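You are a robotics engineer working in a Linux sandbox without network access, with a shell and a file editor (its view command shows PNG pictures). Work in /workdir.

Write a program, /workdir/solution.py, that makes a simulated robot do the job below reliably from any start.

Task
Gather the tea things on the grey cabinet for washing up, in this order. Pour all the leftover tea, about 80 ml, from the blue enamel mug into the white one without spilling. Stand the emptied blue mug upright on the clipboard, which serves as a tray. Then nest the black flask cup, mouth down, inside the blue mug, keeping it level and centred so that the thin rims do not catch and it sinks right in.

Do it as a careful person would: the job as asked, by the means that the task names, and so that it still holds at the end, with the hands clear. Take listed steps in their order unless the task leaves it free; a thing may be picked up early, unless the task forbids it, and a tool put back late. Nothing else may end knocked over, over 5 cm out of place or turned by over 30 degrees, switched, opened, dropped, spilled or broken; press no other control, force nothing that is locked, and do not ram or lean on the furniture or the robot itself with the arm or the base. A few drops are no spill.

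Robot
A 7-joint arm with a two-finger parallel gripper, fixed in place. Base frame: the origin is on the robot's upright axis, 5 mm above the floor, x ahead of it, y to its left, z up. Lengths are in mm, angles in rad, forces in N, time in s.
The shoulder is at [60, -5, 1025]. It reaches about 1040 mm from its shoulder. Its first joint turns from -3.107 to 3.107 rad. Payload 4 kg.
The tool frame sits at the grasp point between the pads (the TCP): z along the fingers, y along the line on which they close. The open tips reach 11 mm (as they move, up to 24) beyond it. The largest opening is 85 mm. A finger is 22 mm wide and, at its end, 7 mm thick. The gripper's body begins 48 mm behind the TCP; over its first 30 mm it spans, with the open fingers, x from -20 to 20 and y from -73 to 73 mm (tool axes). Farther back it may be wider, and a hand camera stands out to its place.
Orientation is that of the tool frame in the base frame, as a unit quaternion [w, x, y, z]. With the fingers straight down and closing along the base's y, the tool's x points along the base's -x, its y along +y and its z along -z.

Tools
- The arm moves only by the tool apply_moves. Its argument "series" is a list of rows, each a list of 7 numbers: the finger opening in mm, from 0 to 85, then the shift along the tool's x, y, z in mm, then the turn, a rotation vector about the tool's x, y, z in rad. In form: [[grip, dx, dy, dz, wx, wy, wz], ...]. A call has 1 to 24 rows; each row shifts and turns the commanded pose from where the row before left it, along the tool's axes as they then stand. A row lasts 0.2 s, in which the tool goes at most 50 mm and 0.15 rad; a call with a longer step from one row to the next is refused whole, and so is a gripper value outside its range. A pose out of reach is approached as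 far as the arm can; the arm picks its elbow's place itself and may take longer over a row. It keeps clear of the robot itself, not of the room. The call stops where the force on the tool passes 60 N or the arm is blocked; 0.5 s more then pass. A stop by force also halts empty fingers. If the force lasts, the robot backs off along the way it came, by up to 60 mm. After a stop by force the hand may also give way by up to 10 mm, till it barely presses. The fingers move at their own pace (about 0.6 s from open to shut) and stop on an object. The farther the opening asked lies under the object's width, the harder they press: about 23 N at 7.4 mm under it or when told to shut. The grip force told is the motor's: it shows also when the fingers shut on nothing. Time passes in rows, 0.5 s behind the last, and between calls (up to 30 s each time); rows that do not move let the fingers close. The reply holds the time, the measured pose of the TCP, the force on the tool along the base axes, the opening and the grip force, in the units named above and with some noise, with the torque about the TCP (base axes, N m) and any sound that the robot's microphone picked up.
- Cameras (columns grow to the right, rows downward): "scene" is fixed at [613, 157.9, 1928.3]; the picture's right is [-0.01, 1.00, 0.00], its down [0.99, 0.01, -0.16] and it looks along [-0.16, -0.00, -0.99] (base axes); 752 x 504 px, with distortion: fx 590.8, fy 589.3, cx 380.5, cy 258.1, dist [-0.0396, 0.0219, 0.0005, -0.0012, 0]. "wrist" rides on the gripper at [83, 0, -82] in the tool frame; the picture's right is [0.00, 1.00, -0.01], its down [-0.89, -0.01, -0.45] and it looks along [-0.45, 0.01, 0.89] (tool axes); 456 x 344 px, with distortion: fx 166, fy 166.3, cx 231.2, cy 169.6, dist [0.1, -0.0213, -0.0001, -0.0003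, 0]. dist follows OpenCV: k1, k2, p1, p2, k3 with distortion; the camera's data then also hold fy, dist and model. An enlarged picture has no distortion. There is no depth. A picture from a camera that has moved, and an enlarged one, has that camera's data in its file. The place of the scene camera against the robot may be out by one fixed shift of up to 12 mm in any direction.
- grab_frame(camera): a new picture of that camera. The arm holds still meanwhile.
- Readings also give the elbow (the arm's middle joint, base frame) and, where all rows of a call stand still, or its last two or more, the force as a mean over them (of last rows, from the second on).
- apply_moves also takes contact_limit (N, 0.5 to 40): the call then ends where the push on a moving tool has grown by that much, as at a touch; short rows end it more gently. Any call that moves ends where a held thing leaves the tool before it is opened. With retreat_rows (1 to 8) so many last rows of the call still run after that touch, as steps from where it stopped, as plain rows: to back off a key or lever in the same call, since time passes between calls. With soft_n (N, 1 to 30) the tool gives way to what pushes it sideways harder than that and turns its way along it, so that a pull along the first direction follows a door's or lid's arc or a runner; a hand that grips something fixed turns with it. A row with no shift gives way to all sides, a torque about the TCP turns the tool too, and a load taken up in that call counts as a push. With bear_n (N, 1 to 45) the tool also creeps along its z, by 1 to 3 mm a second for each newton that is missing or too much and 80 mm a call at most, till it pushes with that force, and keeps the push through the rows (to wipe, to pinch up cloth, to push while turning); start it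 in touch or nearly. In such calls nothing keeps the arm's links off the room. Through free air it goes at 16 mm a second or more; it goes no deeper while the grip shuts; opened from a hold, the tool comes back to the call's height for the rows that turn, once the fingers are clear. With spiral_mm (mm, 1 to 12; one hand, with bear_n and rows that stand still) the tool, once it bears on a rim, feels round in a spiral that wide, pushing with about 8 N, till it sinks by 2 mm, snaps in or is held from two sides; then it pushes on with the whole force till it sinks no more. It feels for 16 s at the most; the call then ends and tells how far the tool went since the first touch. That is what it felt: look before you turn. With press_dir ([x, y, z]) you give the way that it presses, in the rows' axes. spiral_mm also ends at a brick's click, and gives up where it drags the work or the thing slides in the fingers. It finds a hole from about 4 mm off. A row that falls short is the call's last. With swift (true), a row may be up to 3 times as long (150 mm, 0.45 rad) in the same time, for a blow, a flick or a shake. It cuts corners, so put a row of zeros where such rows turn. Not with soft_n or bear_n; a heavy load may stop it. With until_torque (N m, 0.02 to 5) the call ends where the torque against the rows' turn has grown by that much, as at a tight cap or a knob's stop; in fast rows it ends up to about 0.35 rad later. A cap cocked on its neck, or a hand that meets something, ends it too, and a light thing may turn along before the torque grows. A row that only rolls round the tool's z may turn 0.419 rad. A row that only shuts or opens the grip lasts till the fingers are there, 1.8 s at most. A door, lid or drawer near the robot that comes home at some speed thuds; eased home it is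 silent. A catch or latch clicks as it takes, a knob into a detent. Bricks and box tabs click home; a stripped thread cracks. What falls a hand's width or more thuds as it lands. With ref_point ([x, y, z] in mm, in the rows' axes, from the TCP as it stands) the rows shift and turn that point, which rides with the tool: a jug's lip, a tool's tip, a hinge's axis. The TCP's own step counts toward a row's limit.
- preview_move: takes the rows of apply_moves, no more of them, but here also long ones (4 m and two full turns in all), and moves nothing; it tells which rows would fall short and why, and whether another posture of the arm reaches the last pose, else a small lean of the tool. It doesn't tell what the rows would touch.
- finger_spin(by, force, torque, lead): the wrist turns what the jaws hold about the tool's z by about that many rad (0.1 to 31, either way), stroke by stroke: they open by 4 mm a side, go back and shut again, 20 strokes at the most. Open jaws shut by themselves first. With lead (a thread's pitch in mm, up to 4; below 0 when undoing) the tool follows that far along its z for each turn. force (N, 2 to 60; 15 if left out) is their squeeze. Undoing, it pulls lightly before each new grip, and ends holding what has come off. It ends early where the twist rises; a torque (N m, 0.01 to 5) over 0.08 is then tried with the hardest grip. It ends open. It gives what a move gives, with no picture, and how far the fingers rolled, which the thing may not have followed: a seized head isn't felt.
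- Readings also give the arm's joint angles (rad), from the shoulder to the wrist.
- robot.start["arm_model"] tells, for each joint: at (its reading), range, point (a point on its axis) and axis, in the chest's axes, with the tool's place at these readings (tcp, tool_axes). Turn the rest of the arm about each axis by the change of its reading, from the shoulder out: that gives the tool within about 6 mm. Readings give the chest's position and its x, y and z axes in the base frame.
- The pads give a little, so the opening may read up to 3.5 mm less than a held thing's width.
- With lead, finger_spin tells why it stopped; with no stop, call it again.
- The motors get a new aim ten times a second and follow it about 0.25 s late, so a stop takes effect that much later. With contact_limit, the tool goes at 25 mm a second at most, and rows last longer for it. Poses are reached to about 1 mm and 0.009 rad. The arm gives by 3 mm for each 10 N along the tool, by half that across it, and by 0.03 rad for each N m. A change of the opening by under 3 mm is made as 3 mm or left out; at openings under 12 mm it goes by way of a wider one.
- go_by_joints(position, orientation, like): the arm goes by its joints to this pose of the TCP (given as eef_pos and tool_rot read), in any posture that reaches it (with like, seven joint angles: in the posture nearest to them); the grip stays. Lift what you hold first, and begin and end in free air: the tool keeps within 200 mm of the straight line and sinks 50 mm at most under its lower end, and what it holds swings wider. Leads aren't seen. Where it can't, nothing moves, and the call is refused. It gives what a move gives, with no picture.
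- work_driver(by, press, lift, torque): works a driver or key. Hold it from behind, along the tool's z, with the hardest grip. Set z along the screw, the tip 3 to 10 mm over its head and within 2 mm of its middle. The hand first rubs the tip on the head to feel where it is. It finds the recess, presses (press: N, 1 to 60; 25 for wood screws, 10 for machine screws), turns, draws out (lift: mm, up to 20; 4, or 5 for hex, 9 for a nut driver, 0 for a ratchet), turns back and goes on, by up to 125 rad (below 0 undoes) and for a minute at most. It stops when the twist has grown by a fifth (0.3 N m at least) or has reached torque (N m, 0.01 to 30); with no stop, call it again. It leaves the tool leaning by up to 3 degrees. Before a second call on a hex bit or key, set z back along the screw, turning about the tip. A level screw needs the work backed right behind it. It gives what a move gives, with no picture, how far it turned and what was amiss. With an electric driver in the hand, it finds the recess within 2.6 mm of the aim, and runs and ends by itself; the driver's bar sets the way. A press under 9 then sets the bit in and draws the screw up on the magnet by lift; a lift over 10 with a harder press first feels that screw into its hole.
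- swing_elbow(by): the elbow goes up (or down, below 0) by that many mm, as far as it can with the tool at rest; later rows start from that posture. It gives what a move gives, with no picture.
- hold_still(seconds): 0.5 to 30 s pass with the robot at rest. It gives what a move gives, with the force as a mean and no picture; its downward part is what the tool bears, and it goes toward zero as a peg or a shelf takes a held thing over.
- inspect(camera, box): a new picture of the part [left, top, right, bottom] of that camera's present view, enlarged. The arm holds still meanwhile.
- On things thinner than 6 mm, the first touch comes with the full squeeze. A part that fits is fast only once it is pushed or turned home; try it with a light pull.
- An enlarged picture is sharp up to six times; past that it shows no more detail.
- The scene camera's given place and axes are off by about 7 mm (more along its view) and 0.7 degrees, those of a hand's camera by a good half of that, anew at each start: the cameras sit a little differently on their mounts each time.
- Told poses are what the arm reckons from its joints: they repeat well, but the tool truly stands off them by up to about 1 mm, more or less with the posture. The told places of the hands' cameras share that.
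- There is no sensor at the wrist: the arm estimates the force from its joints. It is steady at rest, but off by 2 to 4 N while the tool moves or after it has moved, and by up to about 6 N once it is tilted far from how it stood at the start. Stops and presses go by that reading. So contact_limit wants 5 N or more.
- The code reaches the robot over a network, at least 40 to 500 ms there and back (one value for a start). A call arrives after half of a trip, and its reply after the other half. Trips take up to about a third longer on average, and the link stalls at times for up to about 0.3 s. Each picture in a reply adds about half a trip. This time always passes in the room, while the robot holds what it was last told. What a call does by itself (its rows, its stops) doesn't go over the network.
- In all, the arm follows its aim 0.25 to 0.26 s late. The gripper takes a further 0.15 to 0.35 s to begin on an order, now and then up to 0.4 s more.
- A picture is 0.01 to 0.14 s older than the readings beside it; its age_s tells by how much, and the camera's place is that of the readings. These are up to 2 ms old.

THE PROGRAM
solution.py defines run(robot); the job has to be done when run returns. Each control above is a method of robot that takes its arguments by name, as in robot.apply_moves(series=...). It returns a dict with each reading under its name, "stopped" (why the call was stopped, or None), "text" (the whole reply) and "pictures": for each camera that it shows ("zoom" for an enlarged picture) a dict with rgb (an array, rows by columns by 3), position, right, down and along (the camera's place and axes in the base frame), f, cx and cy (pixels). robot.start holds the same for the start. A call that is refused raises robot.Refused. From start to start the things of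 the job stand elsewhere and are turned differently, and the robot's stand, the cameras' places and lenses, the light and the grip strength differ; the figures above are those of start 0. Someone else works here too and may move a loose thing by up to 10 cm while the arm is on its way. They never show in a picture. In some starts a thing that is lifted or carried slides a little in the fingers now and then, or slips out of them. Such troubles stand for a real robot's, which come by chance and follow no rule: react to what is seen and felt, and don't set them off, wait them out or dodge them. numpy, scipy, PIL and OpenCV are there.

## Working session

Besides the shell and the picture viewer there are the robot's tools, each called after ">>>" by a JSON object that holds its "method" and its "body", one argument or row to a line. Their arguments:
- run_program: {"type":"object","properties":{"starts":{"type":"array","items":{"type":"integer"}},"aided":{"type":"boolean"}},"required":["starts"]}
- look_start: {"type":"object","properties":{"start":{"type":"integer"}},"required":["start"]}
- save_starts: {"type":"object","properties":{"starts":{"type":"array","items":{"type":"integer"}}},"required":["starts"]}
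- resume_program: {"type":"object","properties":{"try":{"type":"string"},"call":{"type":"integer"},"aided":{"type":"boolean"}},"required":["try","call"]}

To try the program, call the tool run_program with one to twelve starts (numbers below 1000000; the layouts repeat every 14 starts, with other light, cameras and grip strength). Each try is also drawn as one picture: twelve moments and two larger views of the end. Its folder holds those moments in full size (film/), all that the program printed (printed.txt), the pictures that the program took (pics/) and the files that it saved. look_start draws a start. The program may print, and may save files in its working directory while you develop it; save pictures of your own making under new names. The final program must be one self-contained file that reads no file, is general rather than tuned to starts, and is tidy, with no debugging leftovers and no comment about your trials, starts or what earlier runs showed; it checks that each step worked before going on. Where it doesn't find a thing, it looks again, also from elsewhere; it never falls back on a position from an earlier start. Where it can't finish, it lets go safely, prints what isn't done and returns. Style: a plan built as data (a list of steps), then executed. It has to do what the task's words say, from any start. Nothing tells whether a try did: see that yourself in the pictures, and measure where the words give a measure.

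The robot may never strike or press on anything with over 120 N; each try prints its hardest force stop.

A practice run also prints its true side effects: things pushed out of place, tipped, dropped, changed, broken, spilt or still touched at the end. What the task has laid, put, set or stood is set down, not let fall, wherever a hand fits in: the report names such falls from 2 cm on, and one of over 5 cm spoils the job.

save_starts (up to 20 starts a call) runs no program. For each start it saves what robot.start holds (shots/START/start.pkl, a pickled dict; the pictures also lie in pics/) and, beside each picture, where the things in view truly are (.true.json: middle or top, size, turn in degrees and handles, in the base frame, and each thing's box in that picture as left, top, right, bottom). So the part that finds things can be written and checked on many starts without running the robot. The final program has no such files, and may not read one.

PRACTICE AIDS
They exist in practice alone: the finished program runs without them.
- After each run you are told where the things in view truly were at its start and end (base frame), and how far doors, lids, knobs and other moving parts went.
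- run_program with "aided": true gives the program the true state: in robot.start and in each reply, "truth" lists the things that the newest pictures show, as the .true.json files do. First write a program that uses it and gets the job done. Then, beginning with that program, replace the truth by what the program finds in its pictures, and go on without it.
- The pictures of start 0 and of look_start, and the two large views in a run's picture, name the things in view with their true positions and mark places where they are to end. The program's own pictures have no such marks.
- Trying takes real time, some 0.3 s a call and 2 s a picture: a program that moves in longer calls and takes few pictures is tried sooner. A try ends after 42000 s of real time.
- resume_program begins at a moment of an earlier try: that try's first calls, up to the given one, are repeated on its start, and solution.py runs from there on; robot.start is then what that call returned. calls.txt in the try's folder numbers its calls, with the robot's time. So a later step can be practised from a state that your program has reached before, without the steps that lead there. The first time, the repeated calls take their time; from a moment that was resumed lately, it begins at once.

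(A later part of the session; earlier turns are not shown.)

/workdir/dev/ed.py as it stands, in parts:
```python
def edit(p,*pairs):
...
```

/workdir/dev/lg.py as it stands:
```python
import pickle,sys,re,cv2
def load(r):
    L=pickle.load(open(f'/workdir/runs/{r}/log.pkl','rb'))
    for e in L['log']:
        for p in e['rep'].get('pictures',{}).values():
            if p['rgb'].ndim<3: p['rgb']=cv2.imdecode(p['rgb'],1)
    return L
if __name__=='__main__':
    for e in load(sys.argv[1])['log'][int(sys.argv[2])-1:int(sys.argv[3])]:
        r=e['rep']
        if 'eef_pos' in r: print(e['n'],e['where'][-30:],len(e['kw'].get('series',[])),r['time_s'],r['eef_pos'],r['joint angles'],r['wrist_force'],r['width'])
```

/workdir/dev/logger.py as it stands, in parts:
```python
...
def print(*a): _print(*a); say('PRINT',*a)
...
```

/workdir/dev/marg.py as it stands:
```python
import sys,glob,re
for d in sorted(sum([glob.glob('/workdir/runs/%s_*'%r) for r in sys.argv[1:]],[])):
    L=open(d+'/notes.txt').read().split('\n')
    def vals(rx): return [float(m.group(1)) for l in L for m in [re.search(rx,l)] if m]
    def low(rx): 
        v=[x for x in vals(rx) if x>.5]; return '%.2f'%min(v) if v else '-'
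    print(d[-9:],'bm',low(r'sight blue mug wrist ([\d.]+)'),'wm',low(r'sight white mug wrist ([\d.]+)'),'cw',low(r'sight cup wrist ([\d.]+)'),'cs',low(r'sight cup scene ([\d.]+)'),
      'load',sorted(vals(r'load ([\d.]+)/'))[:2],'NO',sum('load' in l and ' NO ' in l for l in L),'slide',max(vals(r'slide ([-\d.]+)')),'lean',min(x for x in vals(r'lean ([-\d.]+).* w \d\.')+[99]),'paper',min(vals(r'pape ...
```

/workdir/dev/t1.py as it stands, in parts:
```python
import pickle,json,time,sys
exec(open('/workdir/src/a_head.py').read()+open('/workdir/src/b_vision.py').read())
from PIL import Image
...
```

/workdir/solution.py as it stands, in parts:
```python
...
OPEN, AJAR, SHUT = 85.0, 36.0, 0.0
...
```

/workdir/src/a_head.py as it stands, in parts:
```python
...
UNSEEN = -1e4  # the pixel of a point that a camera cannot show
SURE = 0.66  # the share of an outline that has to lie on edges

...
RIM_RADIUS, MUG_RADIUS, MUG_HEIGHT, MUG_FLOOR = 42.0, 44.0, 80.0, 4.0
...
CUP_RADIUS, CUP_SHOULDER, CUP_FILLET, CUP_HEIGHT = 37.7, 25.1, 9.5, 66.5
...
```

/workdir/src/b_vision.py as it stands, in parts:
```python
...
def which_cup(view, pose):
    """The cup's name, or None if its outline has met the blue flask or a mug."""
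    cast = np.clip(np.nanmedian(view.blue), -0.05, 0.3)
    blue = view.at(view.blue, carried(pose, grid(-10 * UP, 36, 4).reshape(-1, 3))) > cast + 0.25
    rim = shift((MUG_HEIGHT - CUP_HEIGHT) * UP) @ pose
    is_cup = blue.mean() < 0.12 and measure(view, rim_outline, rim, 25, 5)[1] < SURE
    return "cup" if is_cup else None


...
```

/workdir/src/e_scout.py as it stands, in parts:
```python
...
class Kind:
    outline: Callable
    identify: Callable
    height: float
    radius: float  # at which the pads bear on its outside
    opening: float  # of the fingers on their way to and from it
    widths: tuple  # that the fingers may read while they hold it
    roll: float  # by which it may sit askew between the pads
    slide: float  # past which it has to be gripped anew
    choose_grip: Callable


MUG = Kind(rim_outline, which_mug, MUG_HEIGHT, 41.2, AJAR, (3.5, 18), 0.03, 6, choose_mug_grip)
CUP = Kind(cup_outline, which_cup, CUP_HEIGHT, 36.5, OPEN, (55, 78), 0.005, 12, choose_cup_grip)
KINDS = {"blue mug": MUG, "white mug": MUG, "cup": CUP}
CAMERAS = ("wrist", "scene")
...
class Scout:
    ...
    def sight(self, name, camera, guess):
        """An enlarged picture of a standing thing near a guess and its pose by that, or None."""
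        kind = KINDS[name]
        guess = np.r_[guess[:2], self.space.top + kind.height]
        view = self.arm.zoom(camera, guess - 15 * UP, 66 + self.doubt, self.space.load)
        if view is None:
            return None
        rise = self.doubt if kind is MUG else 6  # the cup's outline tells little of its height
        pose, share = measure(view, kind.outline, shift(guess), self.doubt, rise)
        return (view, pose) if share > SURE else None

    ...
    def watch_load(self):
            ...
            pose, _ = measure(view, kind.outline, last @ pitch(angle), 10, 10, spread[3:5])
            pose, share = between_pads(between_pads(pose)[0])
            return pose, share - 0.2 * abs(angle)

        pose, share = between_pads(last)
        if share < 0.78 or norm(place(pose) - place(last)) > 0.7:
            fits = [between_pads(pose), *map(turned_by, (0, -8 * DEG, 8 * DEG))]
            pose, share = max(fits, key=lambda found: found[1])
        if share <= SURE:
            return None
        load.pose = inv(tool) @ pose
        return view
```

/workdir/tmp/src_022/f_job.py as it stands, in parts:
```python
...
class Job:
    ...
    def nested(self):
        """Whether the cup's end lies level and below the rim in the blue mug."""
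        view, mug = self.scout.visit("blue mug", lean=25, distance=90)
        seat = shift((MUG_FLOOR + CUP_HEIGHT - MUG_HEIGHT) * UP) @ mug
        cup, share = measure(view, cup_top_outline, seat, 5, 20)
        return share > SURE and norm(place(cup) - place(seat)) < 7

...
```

>>> {"method": "run_program", "body": {
  "starts": [111,128,114,122,123,115,108,124,113,33,26,49],
  "aided": true
}}

```text
start 111: the program ran to its end; ended at 219 s after 126 calls; force stops 0; side effects: none; picture: runs/026_start111/film.png
truly, at the start (base frame, mm): enamel mug middle [456.0, 166.0, 944.0], turned -107.0 degrees; enamel mug middle [628.0, 117.0, 944.0], turned -113.0 degrees; clipboard middle [377.0, 436.0, 912.0], turned 147.0 degrees; flask cup middle [599.0, 368.0, 937.0], turned -159.0 degrees
truly, at the end (base frame, mm): enamel mug middle [373.0, 424.0, 947.0], turned -106.0 degrees; enamel mug middle [628.0, 117.0, 944.0], turned -113.0 degrees; clipboard middle [377.0, 436.0, 912.0], turned 147.0 degrees; flask cup middle [377.0, 438.0, 944.0], turned -84.0 degrees
The tea is poured, and the cup is nested in the blue mug on the clipboard.
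cpu 56

start 128: the program ran to its end; ended at 193 s after 128 calls; force stops 0; side effects: none; picture: runs/026_start128/film.png
truly, at the start (base frame, mm): enamel mug middle [372.0, 158.0, 939.0], turned 0.0 degrees; enamel mug middle [579.0, 128.0, 939.0], turned -142.0 degrees; clipboard middle [317.0, 389.0, 909.0], turned 120.0 degrees; flask cup middle [552.0, 297.0, 933.0], turned 144.0 degrees
truly, at the end (base frame, mm): enamel mug middle [331.0, 411.0, 944.0], turned 80.0 degrees; enamel mug middle [579.0, 128.0, 939.0], turned -142.0 degrees; clipboard middle [317.0, 389.0, 909.0], turned 120.0 degrees; flask cup middle [329.0, 396.0, 941.0], turned 175.0 degrees
The tea is poured, and the cup is nested in the blue mug on the clipboard.
cpu 50

start 114: the program ran to its end; ended at 193 s after 123 calls; force stops 0; side effects: none; picture: runs/026_start114/film.png
truly, at the start (base frame, mm): enamel mug middle [372.0, 158.0, 939.0], turned 0.0 degrees; enamel mug middle [579.0, 128.0, 939.0], turned -142.0 degrees; clipboard middle [317.0, 389.0, 909.0], turned 120.0 degrees; flask cup middle [552.0, 297.0, 933.0], turned 144.0 degrees
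truly, at the end (base frame, mm): enamel mug middle [331.0, 410.0, 944.0], turned 78.0 degrees; enamel mug middle [579.0, 128.0, 939.0], turned -142.0 degrees; clipboard middle [317.0, 389.0, 909.0], turned 120.0 degrees; flask cup middle [329.0, 395.0, 941.0], turned 155.0 degrees
The tea is poured, and the cup is nested in the blue mug on the clipboard.
cpu 48

start 122: the program ran to its end; ended at 233 s after 125 calls; force stops 0; side effects: none; picture: runs/026_start122/film.png
truly, at the start (base frame, mm): enamel mug middle [523.0, -217.0, 930.0], turned -27.0 degrees; enamel mug middle [482.0, -420.0, 930.0], turned -30.0 degrees; clipboard middle [527.0, 22.0, 899.0], turned 106.0 degrees; flask cup middle [687.0, -269.0, 923.0], turned 99.0 degrees
truly, at the end (base frame, mm): enamel mug middle [548.0, 24.0, 934.0], turned 0.0 degrees; enamel mug middle [482.0, -420.0, 930.0], turned -30.0 degrees; clipboard middle [527.0, 22.0, 899.0], turned 106.0 degrees; flask cup middle [533.0, 24.0, 931.0], turned -176.0 degrees
The tea is poured, and the cup is nested in the blue mug on the clipboard.
cpu 49

start 123: the program ran to its end; ended at 204 s after 133 calls; force stops 0; side effects: none; picture: runs/026_start123/film.png
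truly, at the start (base frame, mm): enamel mug middle [536.0, 82.0, 938.0], turned 25.0 degrees; enamel mug middle [641.0, -1.0, 938.0], turned -104.0 degrees; clipboard middle [419.0, 426.0, 908.0], turned 150.0 degrees; flask cup middle [593.0, 210.0, 931.0], turned 92.0 degrees
truly, at the end (base frame, mm): enamel mug middle [432.0, 445.0, 942.0], turned 53.0 degrees; enamel mug middle [641.0, -1.0, 938.0], turned -104.0 degrees; clipboard middle [419.0, 426.0, 908.0], turned 150.0 degrees; flask cup middle [424.0, 434.0, 940.0], turned 104.0 degrees
The tea is poured, and the cup is nested in the blue mug on the clipboard.
cpu 58

start 115: the program ran to its end; ended at 253 s after 126 calls; force stops 0; side effects: none; picture: runs/026_start115/film.png
truly, at the start (base frame, mm): enamel mug middle [485.0, 129.0, 949.0], turned 132.0 degrees; enamel mug middle [616.0, -85.0, 949.0], turned -72.0 degrees; clipboard middle [306.0, 339.0, 918.0], turned -142.0 degrees; flask cup middle [583.0, 193.0, 942.0], turned 146.0 degrees
truly, at the end (base frame, mm): enamel mug middle [293.0, 351.0, 953.0], turned 157.0 degrees; enamel mug middle [616.0, -85.0, 949.0], turned -72.0 degrees; clipboard middle [306.0, 339.0, 918.0], turned -142.0 degrees; flask cup middle [306.0, 345.0, 950.0], turned -172.0 degrees
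The tea is poured, and the cup is nested in the blue mug on the clipboard.
cpu 47

start 108: the program ran to its end; ended at 226 s after 126 calls; force stops 0; side effects: none; picture: runs/026_start108/film.png
truly, at the start (base frame, mm): enamel mug middle [523.0, -217.0, 930.0], turned -27.0 degrees; enamel mug middle [482.0, -420.0, 930.0], turned -30.0 degrees; clipboard middle [527.0, 22.0, 899.0], turned 106.0 degrees; flask cup middle [687.0, -269.0, 923.0], turned 99.0 degrees
truly, at the end (base frame, mm): enamel mug middle [556.0, 20.0, 934.0], turned -21.0 degrees; enamel mug middle [482.0, -420.0, 930.0], turned -30.0 degrees; clipboard middle [527.0, 22.0, 899.0], turned 106.0 degrees; flask cup middle [542.0, 25.0, 931.0], turned 124.0 degrees
The tea is poured, and the cup is nested in the blue mug on the clipboard.
cpu 55

start 124: the program ran to its end; ended at 241 s after 128 calls; force stops 0; side effects: none; picture: runs/026_start124/film.png
truly, at the start (base frame, mm): enamel mug middle [459.0, -214.0, 931.0], turned 92.0 degrees; enamel mug middle [415.0, -389.0, 931.0], turned 87.0 degrees; clipboard middle [560.0, -6.0, 900.0], turned 91.0 degrees; flask cup middle [698.0, -237.0, 924.0], turned 155.0 degrees
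truly, at the end (base frame, mm): enamel mug middle [557.0, 9.0, 935.0], turned 119.0 degrees; enamel mug middle [415.0, -389.0, 931.0], turned 87.0 degrees; clipboard middle [560.0, -6.0, 900.0], turned 91.0 degrees; flask cup middle [564.0, -4.0, 932.0], turned 172.0 degrees; vacuum flask middle [663.0, -445.0, 1017.0], turned 127.0 degrees
The tea is poured, and the cup is nested in the blue mug on the clipboard.
cpu 61

start 113: the program ran to its end; ended at 254 s after 126 calls; force stops 0; side effects: none; picture: runs/026_start113/film.png
truly, at the start (base frame, mm): enamel mug middle [632.0, 68.0, 941.0], turned 29.0 degrees; enamel mug middle [734.0, -39.0, 941.0], turned -36.0 degrees; clipboard middle [494.0, 346.0, 910.0], turned -109.0 degrees; flask cup middle [751.0, 170.0, 934.0], turned 125.0 degrees
truly, at the end (base frame, mm): enamel mug middle [500.0, 361.0, 945.0], turned 46.0 degrees; enamel mug middle [734.0, -39.0, 941.0], turned -36.0 degrees; clipboard middle [494.0, 346.0, 910.0], turned -109.0 degrees; flask cup middle [489.0, 350.0, 942.0], turned 169.0 degrees
The tea is poured, and the cup is nested in the blue mug on the clipboard.
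cpu 58

start 33: the program ran to its end; ended at 375 s after 226 calls; force stops 0; side effects: none; picture: runs/026_start33/film.png
truly, at the start (base frame, mm): enamel mug middle [481.0, 211.0, 931.0], turned 180.0 degrees; enamel mug middle [594.0, 125.0, 931.0], turned -146.0 degrees; clipboard middle [491.0, 501.0, 900.0], turned -125.0 degrees; flask cup middle [675.0, 375.0, 924.0], turned 106.0 degrees
truly, at the end (base frame, mm): enamel mug middle [487.0, 493.0, 935.0], turned -74.0 degrees; enamel mug middle [594.0, 125.0, 931.0], turned -146.0 degrees; clipboard middle [491.0, 501.0, 900.0], turned -125.0 degrees; flask cup middle [483.0, 508.0, 932.0], turned 114.0 degrees; vacuum flask middle [789.0, 254.0, 1018.0], turned -18.0 degrees
Could not pour the tea into the white mug: the blue mug does not sit right in the hand
Could not stand the blue mug on the clipboard: the blue mug does not sit right in the hand
Could not nest the cup in the blue mug: the arm stopped in row 6: the held thing left the tool; the commanded pose is now the measured one
The tea is poured, and the cup is nested in the blue mug on the clipboard.
cpu 106
[107 201s] TRUTH! blue mug [529.0, 216.0, 934.0] -154.0 -> [530.0, 214.0, 931.0] -149.0 tilt 0 tcp [575.6, 233.6, 976.7]

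start 26: the program ran to its end; ended at 233 s after 130 calls; force stops 0; side effects: none; picture: runs/026_start26/film.png
truly, at the start (base frame, mm): enamel mug middle [459.0, -214.0, 931.0], turned 92.0 degrees; enamel mug middle [415.0, -389.0, 931.0], turned 87.0 degrees; clipboard middle [560.0, -6.0, 900.0], turned 91.0 degrees; flask cup middle [698.0, -237.0, 924.0], turned 155.0 degrees
truly, at the end (base frame, mm): enamel mug middle [556.0, 10.0, 935.0], turned 125.0 degrees; enamel mug middle [415.0, -389.0, 931.0], turned 87.0 degrees; clipboard middle [560.0, -6.0, 900.0], turned 91.0 degrees; flask cup middle [565.0, -2.0, 932.0], turned 176.0 degrees; vacuum flask middle [663.0, -445.0, 1017.0], turned 127.0 degrees
The tea is poured, and the cup is nested in the blue mug on the clipboard.
cpu 53

start 49: the program ran to its end; ended at 211 s after 125 calls; force stops 0; side effects: none; picture: runs/026_start49/film.png
truly, at the start (base frame, mm): enamel mug middle [488.0, 110.0, 934.0], turned 37.0 degrees; enamel mug middle [605.0, -38.0, 934.0], turned 6.0 degrees; clipboard middle [405.0, 378.0, 902.0], turned 143.0 degrees; flask cup middle [625.0, 264.0, 927.0], turned 155.0 degrees
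truly, at the end (base frame, mm): enamel mug middle [411.0, 400.0, 938.0], turned 71.0 degrees; enamel mug middle [605.0, -38.0, 934.0], turned 6.0 degrees; clipboard middle [405.0, 378.0, 902.0], turned 143.0 degrees; flask cup middle [406.0, 386.0, 935.0], turned -176.0 degrees
The tea is poured, and the cup is nested in the blue mug on the clipboard.
cpu 49
```

```bash
cd /workdir && python3 dev/marg.py 026; grep -h "load\|PRINT\|TRUTH\| > \|tea " runs/026_start33/notes.txt | cut -c1-190
```

```text
_start108 bm 0.73 wm 0.76 cw 0.87 cs 0.69 load [0.51, 0.81] NO 1 slide 6.5 lean 16.1 paper 0.71 cab 0.58 top [' 1.00 [ 0.  -0.1  2.9]'] touch 0
_start111 bm 0.76 wm 0.76 cw 0.77 cs 0.85 load [0.77, 0.79] NO 0 slide 0.1 lean 28.6 paper 0.61 cab 0.36 top [' 1.00 [-0.4 -0.3  3.1]'] touch 0
_start113 bm 0.70 wm 0.79 cw 0.80 cs 0.74 load [0.74, 0.75] NO 0 slide 3.7 lean 99 paper 0.63 cab 0.57 top [' 1.00 [-0.4 -0.1 -4.9]'] touch 0
_start114 bm 0.81 wm 0.76 cw 0.80 cs 0.85 load [0.82, 0.85] NO 0 slide 1.3 lean 28.7 paper 0.71 cab 0.45 top [' 0.98 [ 0.9 -0.   2.5]'] touch 0
_start115 bm 0.70 wm 0.71 cw 0.81 cs 0.86 load [0.79, 0.81] NO 0 slide 1.8 lean 16.3 paper 0.55 cab 0.48 top [' 0.99 [-0.4  0.   3. ]'] touch 0
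_start122 bm 0.78 wm 0.84 cw 0.80 cs 0.83 load [0.84, 0.86] NO 0 slide 0.2 lean 24.1 paper 0.58 cab 0.55 top [' 0.99 [-0.1  0.   2.4]'] touch 0
_start123 bm 0.78 wm 0.76 cw 0.74 cs 0.57 load [0.81, 0.82] NO 0 slide 1.7 lean 28.6 paper 0.65 cab 0.41 top [' 0.98 [0.5 0.7 3.7]'] touch 0
_start124 bm 0.71 wm 0.77 cw 0.80 cs 0.80 load [0.77, 0.78] NO 0 slide 1.5 lean 99 paper 0.69 cab 0.45 top [' 1.00 [-0.7  0.7  3.7]'] touch 0
_start128 bm 0.79 wm 0.84 cw 0.86 cs 0.90 load [0.8, 0.8] NO 0 slide -0.9 lean 27.9 paper 0.63 cab 0.33 top [' 0.97 [-0.1 -0.1  2.7]'] touch 0
6_start26 bm 0.72 wm 0.78 cw 0.86 cs 0.83 load [0.71, 0.76] NO 0 slide 0.7 lean 21.5 paper 0.6 cab 0.32 top [' 0.98 [0.1 0.9 3.4]'] touch 0
6_start33 bm 0.60 wm 0.77 cw 0.72 cs 0.82 load [0.34, 0.4] NO 4 slide 0.9 lean 20.2 paper 0.52 cab 0.46 top [' 0.99 [  0.4   1.  -25.3]', ' 0.99 [0.1 0.2 3.6]'] touch 1
6_start49 bm 0.83 wm 0.84 cw 0.84 cs 0.87 load [0.84, 0.85] NO 0 slide 4.6 lean 27.5 paper 0.69 cab 0.45 top [' 0.99 [0.1 0.1 2.5]'] touch 0
[49 77s] TRUTH blue mug [481.0, 211.0, 931.0] 180.0 -> [483.0, 214.0, 932.0] 178.0 tilt 1 tcp [532.7, 221.9, 952.4]
[51 79s] load 0.76/17  [  8.   37.8 -17.7] lean 28.8 roll 2.9 slide -0.3 tilt 3.5 true 3 w 9.9 34.9 q3 0.473
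[54 85s] load 0.81/17  [  8.2  37.8 -17.9] lean 28.8 roll 3.5 slide -1.0 tilt 0.8 true 1 w 9.9 34.2 q3 0.384
[57 94s] load 0.83/17  [  7.7  38.7 -17.4] lean 22.2 roll 2.7 slide 0.2 tilt 38.8 true 39 w 8.0 35.4 q3 0.129
[61 107s] load 0.82/1  [  7.8  38.6 -17.6] lean 22.2 roll 2.9 slide -0.2 tilt 69.8 true 69 w 8.0 34.8 q3 -0.056
[63 112s] load 0.81/1  [  7.9  38.5 -17.7] lean 22.2 roll 3.3 slide -0.5 tilt 85.1 true 85 w 8.0 34.7 q3 -0.145
[65 118s] load 0.64/17 NO [  7.9  38.5 -17.7] lean 22.2 roll 3.3 slide -0.5 tilt 99.8 true 99 w 8.0 34.3 q3 -0.229
[72 135s] load 0.70/17 NO [  7.9  38.5 -17.7] lean 22.2 roll 3.3 slide -0.5 tilt 0.4 true 4 w 7.6 35.0 q3 0.319
[72 135s] PRINT Could not pour the tea into the white mug: the blue mug does not sit right in the hand
[74 144s]   > recover/put_aside/set_down/rise/follow stopped in row 12: the force on the tool changed by as much as was asked; the commanded pose now lies on the r [567.6, 250.5, 953.1] [0.4
[75 146s] TRUTH blue mug [524.0, 221.0, 934.0] -160.0 -> [525.0, 222.0, 931.0] -158.0 tilt 0 tcp [567.5, 250.6, 953.0]
[88 164s] tea True
[88 164s] tea False
[101 188s] TRUTH blue mug [525.0, 222.0, 931.0] -158.0 -> [527.0, 225.0, 932.0] -160.0 tilt 2 tcp [576.0, 233.5, 952.5]
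[103 190s] load 0.34/17 NO [ 10.5  38.  -18.2] lean 30.0 roll -0.0 slide 0.0 tilt 0.2 true 8 w 8.0 34.6 q3 0.6
[103 190s] PRINT Could not stand the blue mug on the clipboard: the blue mug does not sit right in the hand
[105 196s]   > recover/put_aside/set_down/rise/follow stopped in row 3: TOUCH [575.6, 233.6, 976.7] [0.6, -0.3, 1.0]
[106 196s] load 0.40/17 NO [ 10.5  38.  -18.2] lean 30.0 roll -0.0 slide 0.0 tilt 0.2 true 7 w 8.0 35.3 q3 0.599
[107 201s] TRUTH! blue mug [529.0, 216.0, 934.0] -154.0 -> [530.0, 214.0, 931.0] -149.0 tilt 0 tcp [575.6, 233.6, 976.7]
[134 242s] TRUTH blue mug [530.0, 214.0, 931.0] -149.0 -> [532.0, 218.0, 932.0] -153.0 tilt 1 tcp [580.2, 229.3, 951.8]
[136 243s] load 0.74/17  [  9.2  37.2 -20.2] lean 29.8 roll 2.3 slide -2.6 tilt 2.4 true 2 w 10.3 34.7 q3 0.459
[142 252s] load 0.70/17  [  8.1  38.2 -19.8] lean 24.2 roll 3.0 slide -2.3 tilt 6.5 true 7 w 8.4 34.2 q3 0.386
[147 259s] load 0.82/17  [  7.1  38.4 -18.9] lean 20.2 roll 2.5 slide -0.9 tilt 9.6 true 9 w 8.0 35.2 q3 0.241
[150 270s]   > stand_on_clipboard/set_down/rise/follow stopped in row 12: the force on the tool changed by as much as was asked; the commanded pose now lies on the r [482.7, 544.4, 955.2] [0
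[174 294s] load 0.93/17  [ 4.1  0.3 -8.8] lean 14.7 roll -0.2 slide -1.7 tilt 0.9 true 0 w 72.6 34.9 q3 0.04
[175 300s]   > nest/carry/follow stopped in row 6: the held thing left the tool; the commanded pose is now the measured one [605.1, 324.8, 987.0] [1.8, 0.9, -0.7]
[175 300s] PRINT Could not nest the cup in the blue mug: the arm stopped in row 6: the held thing left the tool; the commanded pose is now the measured one
[206 334s] load 0.91/17  [ 4.1  0.3 -6.8] lean 15.3 roll 0.1 slide 0.1 tilt 1.2 true 0 w 73.3 34.2 q3 -0.124
[212 345s] load 0.96/17  [ 2.   0.1 -6.6] lean 13.1 roll -0.2 slide 0.9 tilt 2.2 true 1 w 73.3 34.6 q3 -0.222
[214 350s] load 0.93/1  [ 2.3  0.2 -6.9] lean 12.6 roll -0.1 slide 0.6 tilt 0.4 true 1 w 73.3 34.8 q3 -0.206
[218 366s] TRUTH cup [483.0, 507.0, 971.0] 115.0 -> [483.0, 508.0, 932.0] 114.0 tilt 0 tcp [482.5, 507.3, 996.7]
[226 373s] PRINT The tea is poured, and the cup is nested in the blue mug on the clipboard.
```

View /workdir/runs/026_start33/film.png

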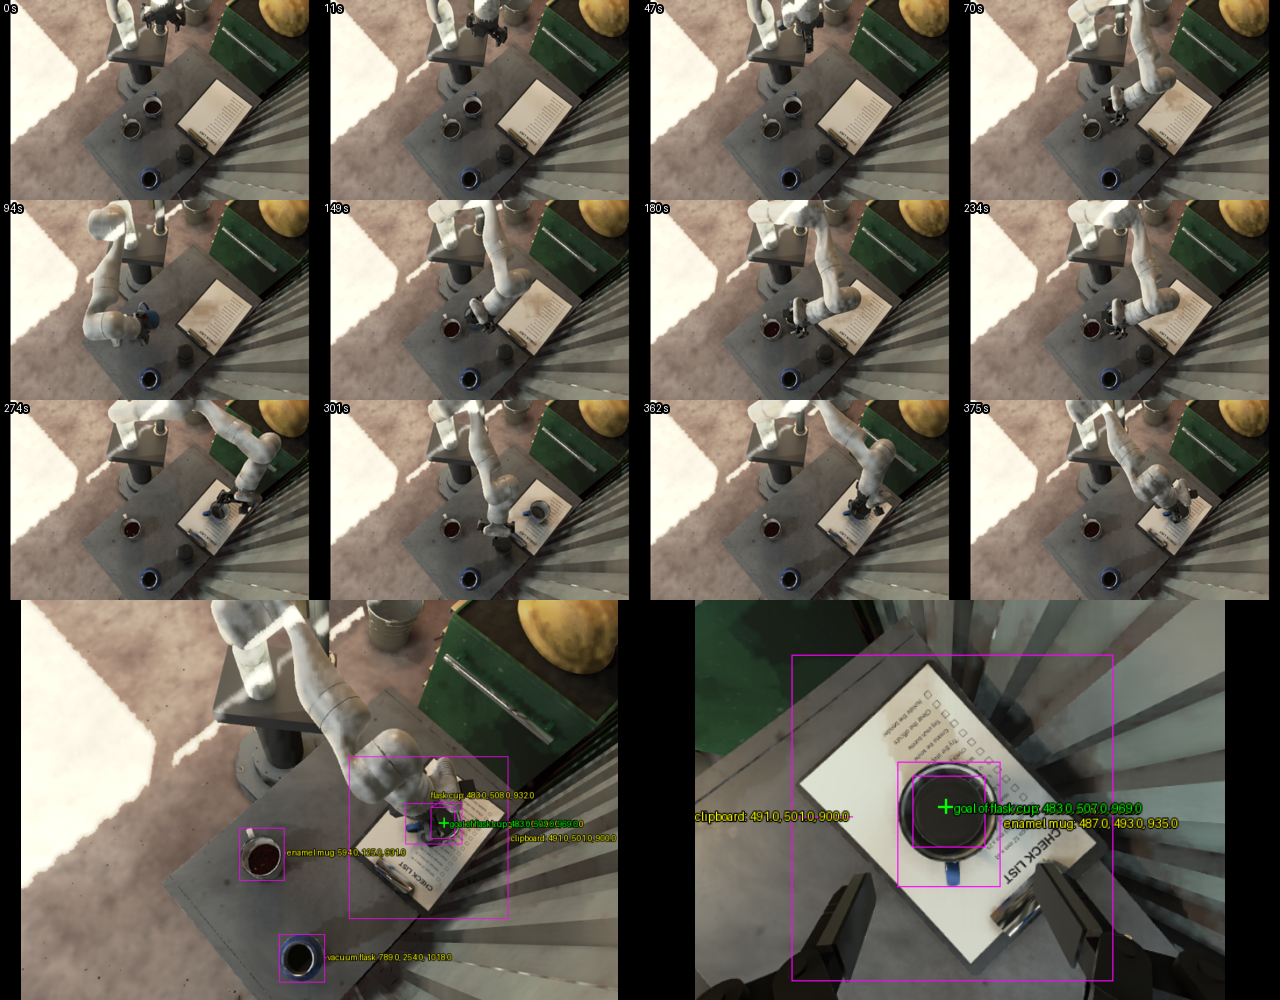

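```bash
cd /workdir && grep -h "sight blue mug wrist" runs/026_start33/notes.txt | cut -c1-100 | sort -k7 | head -8; cd dev; python3 ld.py ' (65|72|103|142) ' 026_start33; cat big.py | head -30
```

```text
[165 280s] sight blue mug wrist 0.13 NO [599.5 494.1 976.3] err [116.2 -11.9   1.3]
[117 208s] sight blue mug wrist 0.60 NO [543.9 222.  972. ] err [1.4 0.6 1. ]
[100 186s] sight blue mug wrist 0.71  [537.8 227.6 972.2] err [-0.6  0.2  1.2] h (-158 0.30) noted -
[22 39s] sight blue mug wrist 0.72  [492.7 216.8 970. ] err [-2.8  5.8 -1. ] h (-180 0.46) noted 180
[23 39s] sight blue mug wrist 0.74  [496.3 211.1 971.3] err [0.8 0.1 0.3] h (-180 0.46) noted 180 tr
[41 67s] sight blue mug wrist 0.75  [495.5 211.5 971.8] err [-0.   0.5  0.8] h (-178 0.35) noted -17
[19 34s] sight blue mug wrist 0.76  [489.7 209.3 973.3] err [-5.8 -1.7  2.3] h (-178 0.35) noted 178
[16 27s] sight blue mug wrist 0.76  [496.7 204.7 969.6] err [ 1.2 -6.3 -1.4] h (-180 0.15) noted 178
import sys,re
from lg import load
from PIL import Image,ImageDraw
ims=[]
for run in sys.argv[2:]:
    for e in load(run)['log']:
        for c,p in e['rep'].get('pictures',{}).items():
            k=f"{run} {e['n']} {e['tag']} {c}"
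            if re.search(sys.argv[1],k+' '+e['where']):
                im=Image.fromarray(p['rgb']); im.thumbnail((456,347)); ImageDraw.Draw(im).text((3,3),k,fill=(255,255,0)); ims.append(im)
W=Image.new('RGB',(456*4,347*((len(ims)+3)//4)))
for i,im in enumerate(ims): W.paste(im,(i%4*456,i//4*347))
W.save('/workdir/tmp/a.png')
```

View /workdir/tmp/a.png

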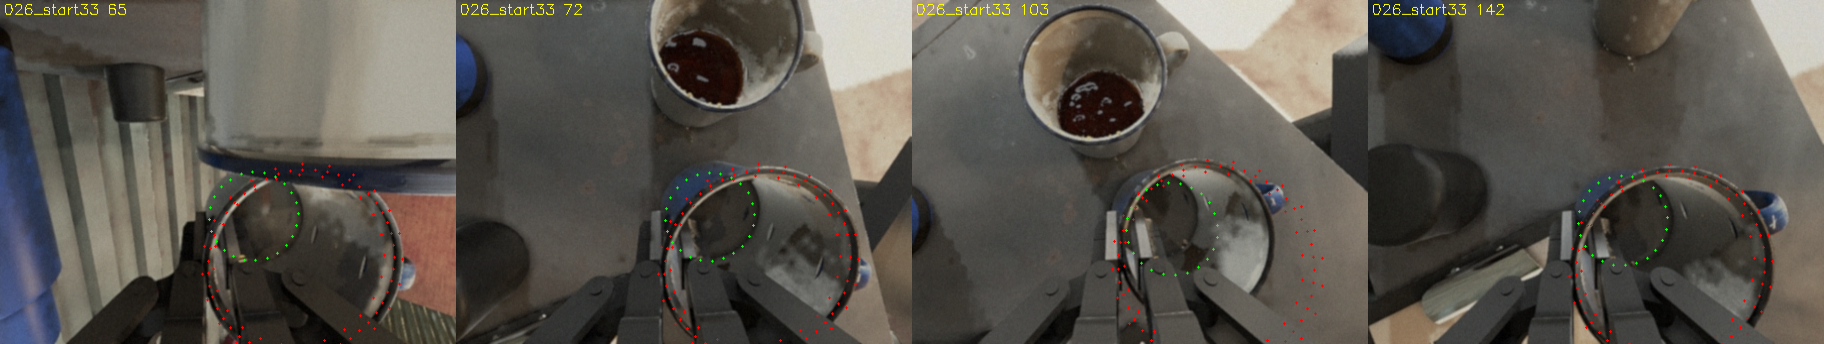

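```bash
cd /workdir && cat > dev/shares.py <<'EOF'
import sys,glob,re,collections,numpy as np
D=collections.defaultdict(list)
for d in sorted(sum([glob.glob('/workdir/runs/%s_*'%r) for r in sys.argv[1:]],[])):
    for l in open(d+'/notes.txt'):
        m=re.search(r'\[(\d+) .*sight (blue mug|white mug|cup) (\w+) ([\d.]+) .*err \[([^]]*)\]',l)
        if m:
            e=np.array(m.group(5).split(),float); k='mug' if 'mug' in m.group(2) else 'cup'
            ok=np.hypot(*e[:2])<(35 if int(m.group(1))<36 else 3 if m.group(3)=='wrist' else 7)
            if 'REJECTED' in l: continue
            D[k,m.group(3),ok].append((float(m.group(4)),d.split('start')[1]+':'+m.group(1)))
        m=re.search(r'\[(\d+) .*load ([\d.]+)/\d+ (NO)?',l)
        if m: D['load','',not m.group(3)].append((float(m.group(2)),d.split('start')[1]+':'+m.group(1)))
        m=re.search(r'\[(\d+) .*cup\? cup rim ([\d.]+)',l)
        if m: D['rim on cup','',False].append((float(m.group(2)),d.split('start')[1]+':'+m.group(1)))
for k,v in sorted(D.items()):
    v.sort(reverse=not k[2]); print(k[0],k[1],'right' if k[2] else 'wrong',len(v),*['%.2f(%s)'%x for x in v[:9]])
EOF
python3 dev/shares.py 020 021 023 026
```

```text
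cup scene wrong 25 0.60(11:75) 0.56(73:11) 0.52(13:76) 0.47(3:73) 0.43(3:71) 0.41(70:75) 0.40(123:44) 0.40(111:75) 0.38(76:79)
cup scene right 164 0.25(5:113) 0.26(70:73) 0.36(26:41) 0.38(81:72) 0.39(111:73) 0.42(124:71) 0.42(76:44) 0.43(123:76) 0.57(123:42)
cup wrist wrong 12 0.52(73:51) 0.41(123:81) 0.39(73:47) 0.36(11:77) 0.35(111:77) 0.33(70:77) 0.25(5:117) 0.20(81:77) 0.20(81:73)
cup wrist right 119 0.12(11:73) 0.71(78:92) 0.72(13:110) 0.72(33:171) 0.72(74:100) 0.74(123:111) 0.74(33:203) 0.74(78:99) 0.76(37:97)
load  wrong 15 0.70(33:72) 0.64(33:65) 0.54(11:73) 0.51(1:63) 0.51(108:64) 0.49(2:64) 0.48(3:63) 0.47(31:52) 0.46(72:83)
load  right 422 0.68(72:72) 0.70(1:59) 0.70(33:142) 0.71(26:52) 0.71(29:57) 0.72(72:65) 0.73(5:103) 0.73(5:108) 0.74(113:49)
mug scene wrong 40 0.38(33:6) 0.33(33:9) 0.32(128:98) 0.29(113:95) 0.27(13:115) 0.25(75:8) 0.24(36:95) 0.24(13:73) 0.24(13:160)
mug scene right 373 0.28(30:97) 0.32(13:99) 0.35(31:127) 0.36(36:128) 0.38(36:93) 0.45(2:94) 0.49(2:92) 0.51(128:95) 0.57(5:136)
mug wrist wrong 51 0.48(30:98) 0.46(30:102) 0.38(13:100) 0.31(128:96) 0.28(128:100) 0.27(13:90) 0.26(13:104) 0.23(5:53) 0.23(5:141)
mug wrist right 625 0.60(33:117) 0.68(36:21) 0.69(36:20) 0.70(113:20) 0.70(115:21) 0.71(115:20) 0.71(115:58) 0.71(124:19) 0.71(33:100)
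rim on cup  wrong 41 0.31(111:10) 0.30(1:10) 0.29(79:11) 0.29(33:12) 0.29(2:10) 0.28(75:11) 0.28(49:10) 0.28(33:185) 0.28(123:11)
```

```bash
cd /workdir && cat > tmp/e.py <<'EOF'
exec(open('/workdir/dev/ed.py').read())
edit('src/a_head.py',("SURE = 0.66  # the share of an outline that has to lie on edges","SURE_RIM, SURE_CUP = 0.59, 0.66  # the share of an outline that has to lie on edges"))
edit('src/b_vision.py',("rim, 25, 5)[1] < SURE\n","rim, 25, 5)[1] < SURE_RIM\n"))
edit('src/e_scout.py',("    outline: Callable\n    identify","    outline: Callable\n    sure: float  # the share of the outline that has to lie on edges\n    identify"),
 ("""MUG = Kind(rim_outline, which_mug, MUG_HEIGHT, 41.2, AJAR, (3.5, 18), 0.03, 6, choose_mug_grip)
CUP = Kind(cup_outline, which_cup, CUP_HEIGHT, 36.5, OPEN, (55, 78), 0.005, 12, choose_cup_grip)
""","""MUG = Kind(rim_outline, SURE_RIM, which_mug, MUG_HEIGHT, radius=41.2, opening=AJAR,
           widths=(3.5, 18), roll=0.03, slide=6, choose_grip=choose_mug_grip)
CUP = Kind(cup_outline, SURE_CUP, which_cup, CUP_HEIGHT, radius=36.5, opening=OPEN,
           widths=(55, 78), roll=0.005, slide=12, choose_grip=choose_cup_grip)
"""),("if share > SURE else None","if share > kind.sure else None"),("if share <= SURE:","if share <= kind.sure:"))
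edit('src/f_job.py',("share > SURE and","share > SURE_CUP and"))
EOF
python3 tmp/e.py && dev/mk.sh && grep -n "SURE" solution.py; awk 'length>100' solution.py; python3 - <<'EOF'
import ast,builtins,collections
src=open('/workdir/solution.py').read(); t=ast.parse(src)
loads=collections.Counter(n.id for n in ast.walk(t) if isinstance(n,ast.Name) and isinstance(n.ctx,ast.Load))
attrs=collections.Counter(n.attr for n in ast.walk(t) if isinstance(n,ast.Attribute) and isinstance(n.ctx,ast.Load))
defs={n.name for n in ast.walk(t) if isinstance(n,(ast.FunctionDef,ast.ClassDef))}|{n.id for n in ast.walk(t) if isinstance(n,ast.Name) and isinstance(n.ctx,ast.Store)}|{n.arg for n in ast.walk(t) if isinstance(n,ast.arg)}|{(a.asname or a.name) for n in ast.walk(t) if isinstance(n,(ast.Import,ast.ImportFrom)) for a in n.names}|{n.name for n in ast.walk(t) if isinstance(n,ast.ExceptHandler)}
print('unused',[d for d in defs if not loads[d] and not attrs[d]])
print('unused attrs',{n.attr for n in ast.walk(t) if isinstance(n,ast.Attribute) and isinstance(n.ctx,ast.Store) and not attrs[n.attr]})
print('undefined',[n for n in loads if n not in defs and not hasattr(builtins,n)])
exec(src)
EOF
grep -c "truth\|open(\|pickle" solution.py; cp solution.py tmp/final_B.py; md5sum solution.py
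```

```text
21:SURE_RIM, SURE_CUP = 0.59, 0.66  # the share of an outline that has to lie on edges
357:    is_cup = blue.mean() < 0.12 and measure(view, rim_outline, rim, 25, 5)[1] < SURE_RIM
863:MUG = Kind(rim_outline, SURE_RIM, which_mug, MUG_HEIGHT, radius=41.2, opening=AJAR,
865:CUP = Kind(cup_outline, SURE_CUP, which_cup, CUP_HEIGHT, radius=36.5, opening=OPEN,
1278:        return share > SURE_CUP and norm(place(cup) - place(seat)) < 7
unused ['__init__', '_', 'run', '__post_init__']
unused attrs set()
undefined []
0
c24f4b1b7c0c15adb697b63de358ceb8  solution.py
```

>>> {"method": "run_program", "body": {
  "starts": [82,83,84,85,86,87,88]
}}

```text
start 82: the program ran to its end; ended at 204 s after 127 calls; force stops 0; side effects: none; picture: runs/027_start82/film.png
truly, at the start (base frame, mm): enamel mug middle [459.0, -214.0, 931.0], turned 92.0 degrees; enamel mug middle [415.0, -389.0, 931.0], turned 87.0 degrees; clipboard middle [560.0, -6.0, 900.0], turned 91.0 degrees; flask cup middle [698.0, -237.0, 924.0], turned 155.0 degrees
truly, at the end (base frame, mm): enamel mug middle [557.0, 3.0, 935.0], turned 124.0 degrees; enamel mug middle [415.0, -389.0, 931.0], turned 87.0 degrees; clipboard middle [560.0, -6.0, 900.0], turned 91.0 degrees; flask cup middle [565.0, -10.0, 932.0], turned 175.0 degrees; vacuum flask middle [663.0, -445.0, 1017.0], turned 127.0 degrees
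The tea is poured, and the cup is nested in the blue mug on the clipboard.

start 83: the program ran to its end; ended at 222 s after 125 calls; force stops 0; side effects: none; picture: runs/027_start83/film.png
truly, at the start (base frame, mm): enamel mug middle [456.0, 166.0, 944.0], turned -107.0 degrees; enamel mug middle [628.0, 117.0, 944.0], turned -113.0 degrees; clipboard middle [377.0, 436.0, 912.0], turned 147.0 degrees; flask cup middle [599.0, 368.0, 937.0], turned -159.0 degrees
truly, at the end (base frame, mm): enamel mug middle [372.0, 427.0, 947.0], turned -110.0 degrees; enamel mug middle [628.0, 117.0, 944.0], turned -113.0 degrees; clipboard middle [377.0, 436.0, 912.0], turned 147.0 degrees; flask cup middle [378.0, 441.0, 944.0], turned -83.0 degrees
The tea is poured, and the cup is nested in the blue mug on the clipboard.

start 84: the program ran to its end; ended at 224 s after 127 calls; force stops 0; side effects: none; picture: runs/027_start84/film.png
truly, at the start (base frame, mm): enamel mug middle [502.0, 57.0, 935.0], turned 122.0 degrees; enamel mug middle [683.0, 9.0, 935.0], turned 147.0 degrees; clipboard middle [462.0, 396.0, 905.0], turned -25.0 degrees; flask cup middle [635.0, 223.0, 928.0], turned -171.0 degrees
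truly, at the end (base frame, mm): enamel mug middle [442.0, 385.0, 940.0], turned -176.0 degrees; enamel mug middle [683.0, 9.0, 935.0], turned 147.0 degrees; clipboard middle [462.0, 396.0, 905.0], turned -25.0 degrees; flask cup middle [457.0, 386.0, 937.0], turned -141.0 degrees
The tea is poured, and the cup is nested in the blue mug on the clipboard.

start 85: the program ran to its end; ended at 198 s after 127 calls; force stops 0; side effects: none; picture: runs/027_start85/film.png
truly, at the start (base frame, mm): enamel mug middle [632.0, 68.0, 941.0], turned 29.0 degrees; enamel mug middle [734.0, -40.0, 941.0], turned -36.0 degrees; clipboard middle [494.0, 346.0, 910.0], turned -109.0 degrees; flask cup middle [751.0, 170.0, 934.0], turned 125.0 degrees
truly, at the end (base frame, mm): enamel mug middle [504.0, 362.0, 945.0], turned 48.0 degrees; enamel mug middle [734.0, -40.0, 941.0], turned -36.0 degrees; clipboard middle [494.0, 346.0, 910.0], turned -109.0 degrees; flask cup middle [494.0, 350.0, 942.0], turned 172.0 degrees
The tea is poured, and the cup is nested in the blue mug on the clipboard.

start 86: the program ran to its end; ended at 216 s after 124 calls; force stops 0; side effects: none; picture: runs/027_start86/film.png
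truly, at the start (base frame, mm): enamel mug middle [372.0, 158.0, 939.0], turned -1.0 degrees; enamel mug middle [579.0, 128.0, 939.0], turned -142.0 degrees; clipboard middle [317.0, 388.0, 909.0], turned 120.0 degrees; flask cup middle [552.0, 297.0, 933.0], turned 144.0 degrees
truly, at the end (base frame, mm): enamel mug middle [337.0, 409.0, 944.0], turned 78.0 degrees; enamel mug middle [579.0, 128.0, 939.0], turned -142.0 degrees; clipboard middle [317.0, 388.0, 909.0], turned 120.0 degrees; flask cup middle [335.0, 394.0, 941.0], turned 155.0 degrees
The tea is poured, and the cup is nested in the blue mug on the clipboard.

start 87: the program ran to its end; ended at 252 s after 136 calls; force stops 0; side effects: none; picture: runs/027_start87/film.png
truly, at the start (base frame, mm): enamel mug middle [485.0, 129.0, 949.0], turned 132.0 degrees; enamel mug middle [616.0, -85.0, 949.0], turned -72.0 degrees; clipboard middle [306.0, 339.0, 918.0], turned -142.0 degrees; flask cup middle [583.0, 193.0, 942.0], turned 146.0 degrees; vacuum flask middle [710.0, -20.0, 1036.0], turned 48.0 degrees
truly, at the end (base frame, mm): enamel mug middle [295.0, 357.0, 953.0], turned 126.0 degrees; enamel mug middle [616.0, -85.0, 949.0], turned -72.0 degrees; clipboard middle [306.0, 339.0, 918.0], turned -142.0 degrees; flask cup middle [304.0, 344.0, 950.0], turned -158.0 degrees
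The tea is poured, and the cup is nested in the blue mug on the clipboard.

start 88: the program ran to its end; ended at 206 s after 123 calls; force stops 0; side effects: none; picture: runs/027_start88/film.png
truly, at the start (base frame, mm): enamel mug middle [481.0, 222.0, 937.0], turned -155.0 degrees; enamel mug middle [580.0, 23.0, 937.0], turned -64.0 degrees; clipboard middle [310.0, 397.0, 906.0], turned -64.0 degrees; flask cup middle [599.0, 349.0, 930.0], turned 123.0 degrees
truly, at the end (base frame, mm): enamel mug middle [292.0, 387.0, 941.0], turned -132.0 degrees; enamel mug middle [580.0, 23.0, 937.0], turned -64.0 degrees; clipboard middle [310.0, 397.0, 906.0], turned -64.0 degrees; flask cup middle [302.0, 397.0, 938.0], turned 152.0 degrees
The tea is poured, and the cup is nested in the blue mug on the clipboard.
```

>>> {"method": "run_program", "body": {
  "starts": [89,90,91,92,93,94,95]
}}

```text
start 89: the program ran to its end; ended at 191 s after 129 calls; force stops 0; side effects: none; picture: runs/028_start89/film.png
truly, at the start (base frame, mm): enamel mug middle [481.0, 211.0, 931.0], turned 180.0 degrees; enamel mug middle [594.0, 125.0, 931.0], turned -146.0 degrees; clipboard middle [491.0, 501.0, 900.0], turned -125.0 degrees; flask cup middle [675.0, 375.0, 924.0], turned 106.0 degrees
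truly, at the end (base frame, mm): enamel mug middle [476.0, 492.0, 935.0], turned -124.0 degrees; enamel mug middle [635.0, 78.0, 931.0], turned -145.0 degrees; clipboard middle [491.0, 501.0, 900.0], turned -125.0 degrees; flask cup middle [485.0, 504.0, 932.0], turned 120.0 degrees; vacuum flask middle [789.0, 253.0, 1018.0], turned -18.0 degrees
The tea is poured, and the cup is nested in the blue mug on the clipboard.

start 90: the program ran to its end; ended at 190 s after 125 calls; force stops 0; side effects: none; picture: runs/028_start90/film.png
truly, at the start (base frame, mm): enamel mug middle [573.0, 178.0, 939.0], turned 31.0 degrees; enamel mug middle [525.0, 29.0, 939.0], turned 130.0 degrees; clipboard middle [376.0, 347.0, 909.0], turned -40.0 degrees; flask cup middle [632.0, 285.0, 932.0], turned -178.0 degrees
truly, at the end (base frame, mm): enamel mug middle [383.0, 353.0, 943.0], turned 47.0 degrees; enamel mug middle [525.0, 29.0, 939.0], turned 130.0 degrees; clipboard middle [376.0, 347.0, 909.0], turned -40.0 degrees; flask cup middle [373.0, 342.0, 941.0], turned -163.0 degrees; vacuum flask middle [788.0, 202.0, 1026.0], turned 103.0 degrees
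The tea is poured, and the cup is nested in the blue mug on the clipboard.

start 91: the program ran to its end; ended at 229 s after 127 calls; force stops 0; side effects: none; picture: runs/028_start91/film.png
truly, at the start (base frame, mm): enamel mug middle [488.0, 110.0, 934.0], turned 37.0 degrees; enamel mug middle [605.0, -38.0, 934.0], turned 6.0 degrees; clipboard middle [405.0, 378.0, 902.0], turned 143.0 degrees; flask cup middle [625.0, 263.0, 927.0], turned 155.0 degrees
truly, at the end (base frame, mm): enamel mug middle [421.0, 402.0, 938.0], turned 61.0 degrees; enamel mug middle [605.0, -38.0, 934.0], turned 6.0 degrees; clipboard middle [405.0, 378.0, 902.0], turned 143.0 degrees; flask cup middle [414.0, 388.0, 935.0], turned -170.0 degrees
The tea is poured, and the cup is nested in the blue mug on the clipboard.

start 92: the program ran to its end; ended at 213 s after 123 calls; force stops 0; side effects: none; picture: runs/028_start92/film.png
truly, at the start (base frame, mm): enamel mug middle [504.0, 61.0, 936.0], turned -137.0 degrees; enamel mug middle [663.0, 10.0, 936.0], turned 67.0 degrees; clipboard middle [475.0, 387.0, 905.0], turned -45.0 degrees; flask cup middle [667.0, 265.0, 929.0], turned 161.0 degrees; vacuum flask middle [795.0, 100.0, 1023.0], turned 38.0 degrees
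truly, at the end (base frame, mm): enamel mug middle [460.0, 374.0, 940.0], turned -147.0 degrees; enamel mug middle [663.0, 10.0, 936.0], turned 67.0 degrees; clipboard middle [475.0, 387.0, 905.0], turned -45.0 degrees; flask cup middle [473.0, 382.0, 937.0], turned 176.0 degrees; vacuum flask middle [795.0, 100.0, 1023.0], turned 38.0 degrees
The tea is poured, and the cup is nested in the blue mug on the clipboard.

start 93: the program ran to its end; ended at 219 s after 123 calls; force stops 0; side effects: none; picture: runs/028_start93/film.png
truly, at the start (base frame, mm): enamel mug middle [497.0, 184.0, 938.0], turned 147.0 degrees; enamel mug middle [639.0, 132.0, 938.0], turned 38.0 degrees; clipboard middle [395.0, 433.0, 907.0], turned 141.0 degrees; flask cup middle [604.0, 315.0, 931.0], turned 137.0 degrees; vacuum flask middle [761.0, 38.0, 1024.0], turned 71.0 degrees
truly, at the end (base frame, mm): enamel mug middle [385.0, 440.0, 942.0], turned -172.0 degrees; enamel mug middle [639.0, 132.0, 938.0], turned 38.0 degrees; clipboard middle [395.0, 433.0, 907.0], turned 141.0 degrees; flask cup middle [400.0, 442.0, 939.0], turned 166.0 degrees
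The tea is poured, and the cup is nested in the blue mug on the clipboard.

start 94: the program ran to its end; ended at 246 s after 128 calls; force stops 0; side effects: none; picture: runs/028_start94/film.png
truly, at the start (base frame, mm): enamel mug middle [523.0, -217.0, 930.0], turned -27.0 degrees; enamel mug middle [482.0, -420.0, 930.0], turned -30.0 degrees; clipboard middle [527.0, 22.0, 899.0], turned 106.0 degrees; flask cup middle [687.0, -269.0, 923.0], turned 99.0 degrees
truly, at the end (base frame, mm): enamel mug middle [550.0, 26.0, 934.0], turned 2.0 degrees; enamel mug middle [482.0, -420.0, 930.0], turned -30.0 degrees; clipboard middle [527.0, 22.0, 899.0], turned 106.0 degrees; flask cup middle [535.0, 26.0, 931.0], turned -176.0 degrees
The tea is poured, and the cup is nested in the blue mug on the clipboard.

start 95: the program ran to its end; ended at 241 s after 132 calls; force stops 0; side effects: none; picture: runs/028_start95/film.png
truly, at the start (base frame, mm): enamel mug middle [536.0, 82.0, 938.0], turned 25.0 degrees; enamel mug middle [641.0, -1.0, 938.0], turned -104.0 degrees; clipboard middle [419.0, 426.0, 908.0], turned 150.0 degrees; flask cup middle [593.0, 210.0, 931.0], turned 92.0 degrees
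truly, at the end (base frame, mm): enamel mug middle [438.0, 452.0, 942.0], turned 48.0 degrees; enamel mug middle [641.0, -1.0, 938.0], turned -104.0 degrees; clipboard middle [419.0, 426.0, 908.0], turned 150.0 degrees; flask cup middle [428.0, 441.0, 940.0], turned 92.0 degrees
The tea is poured, and the cup is nested in the blue mug on the clipboard.
```

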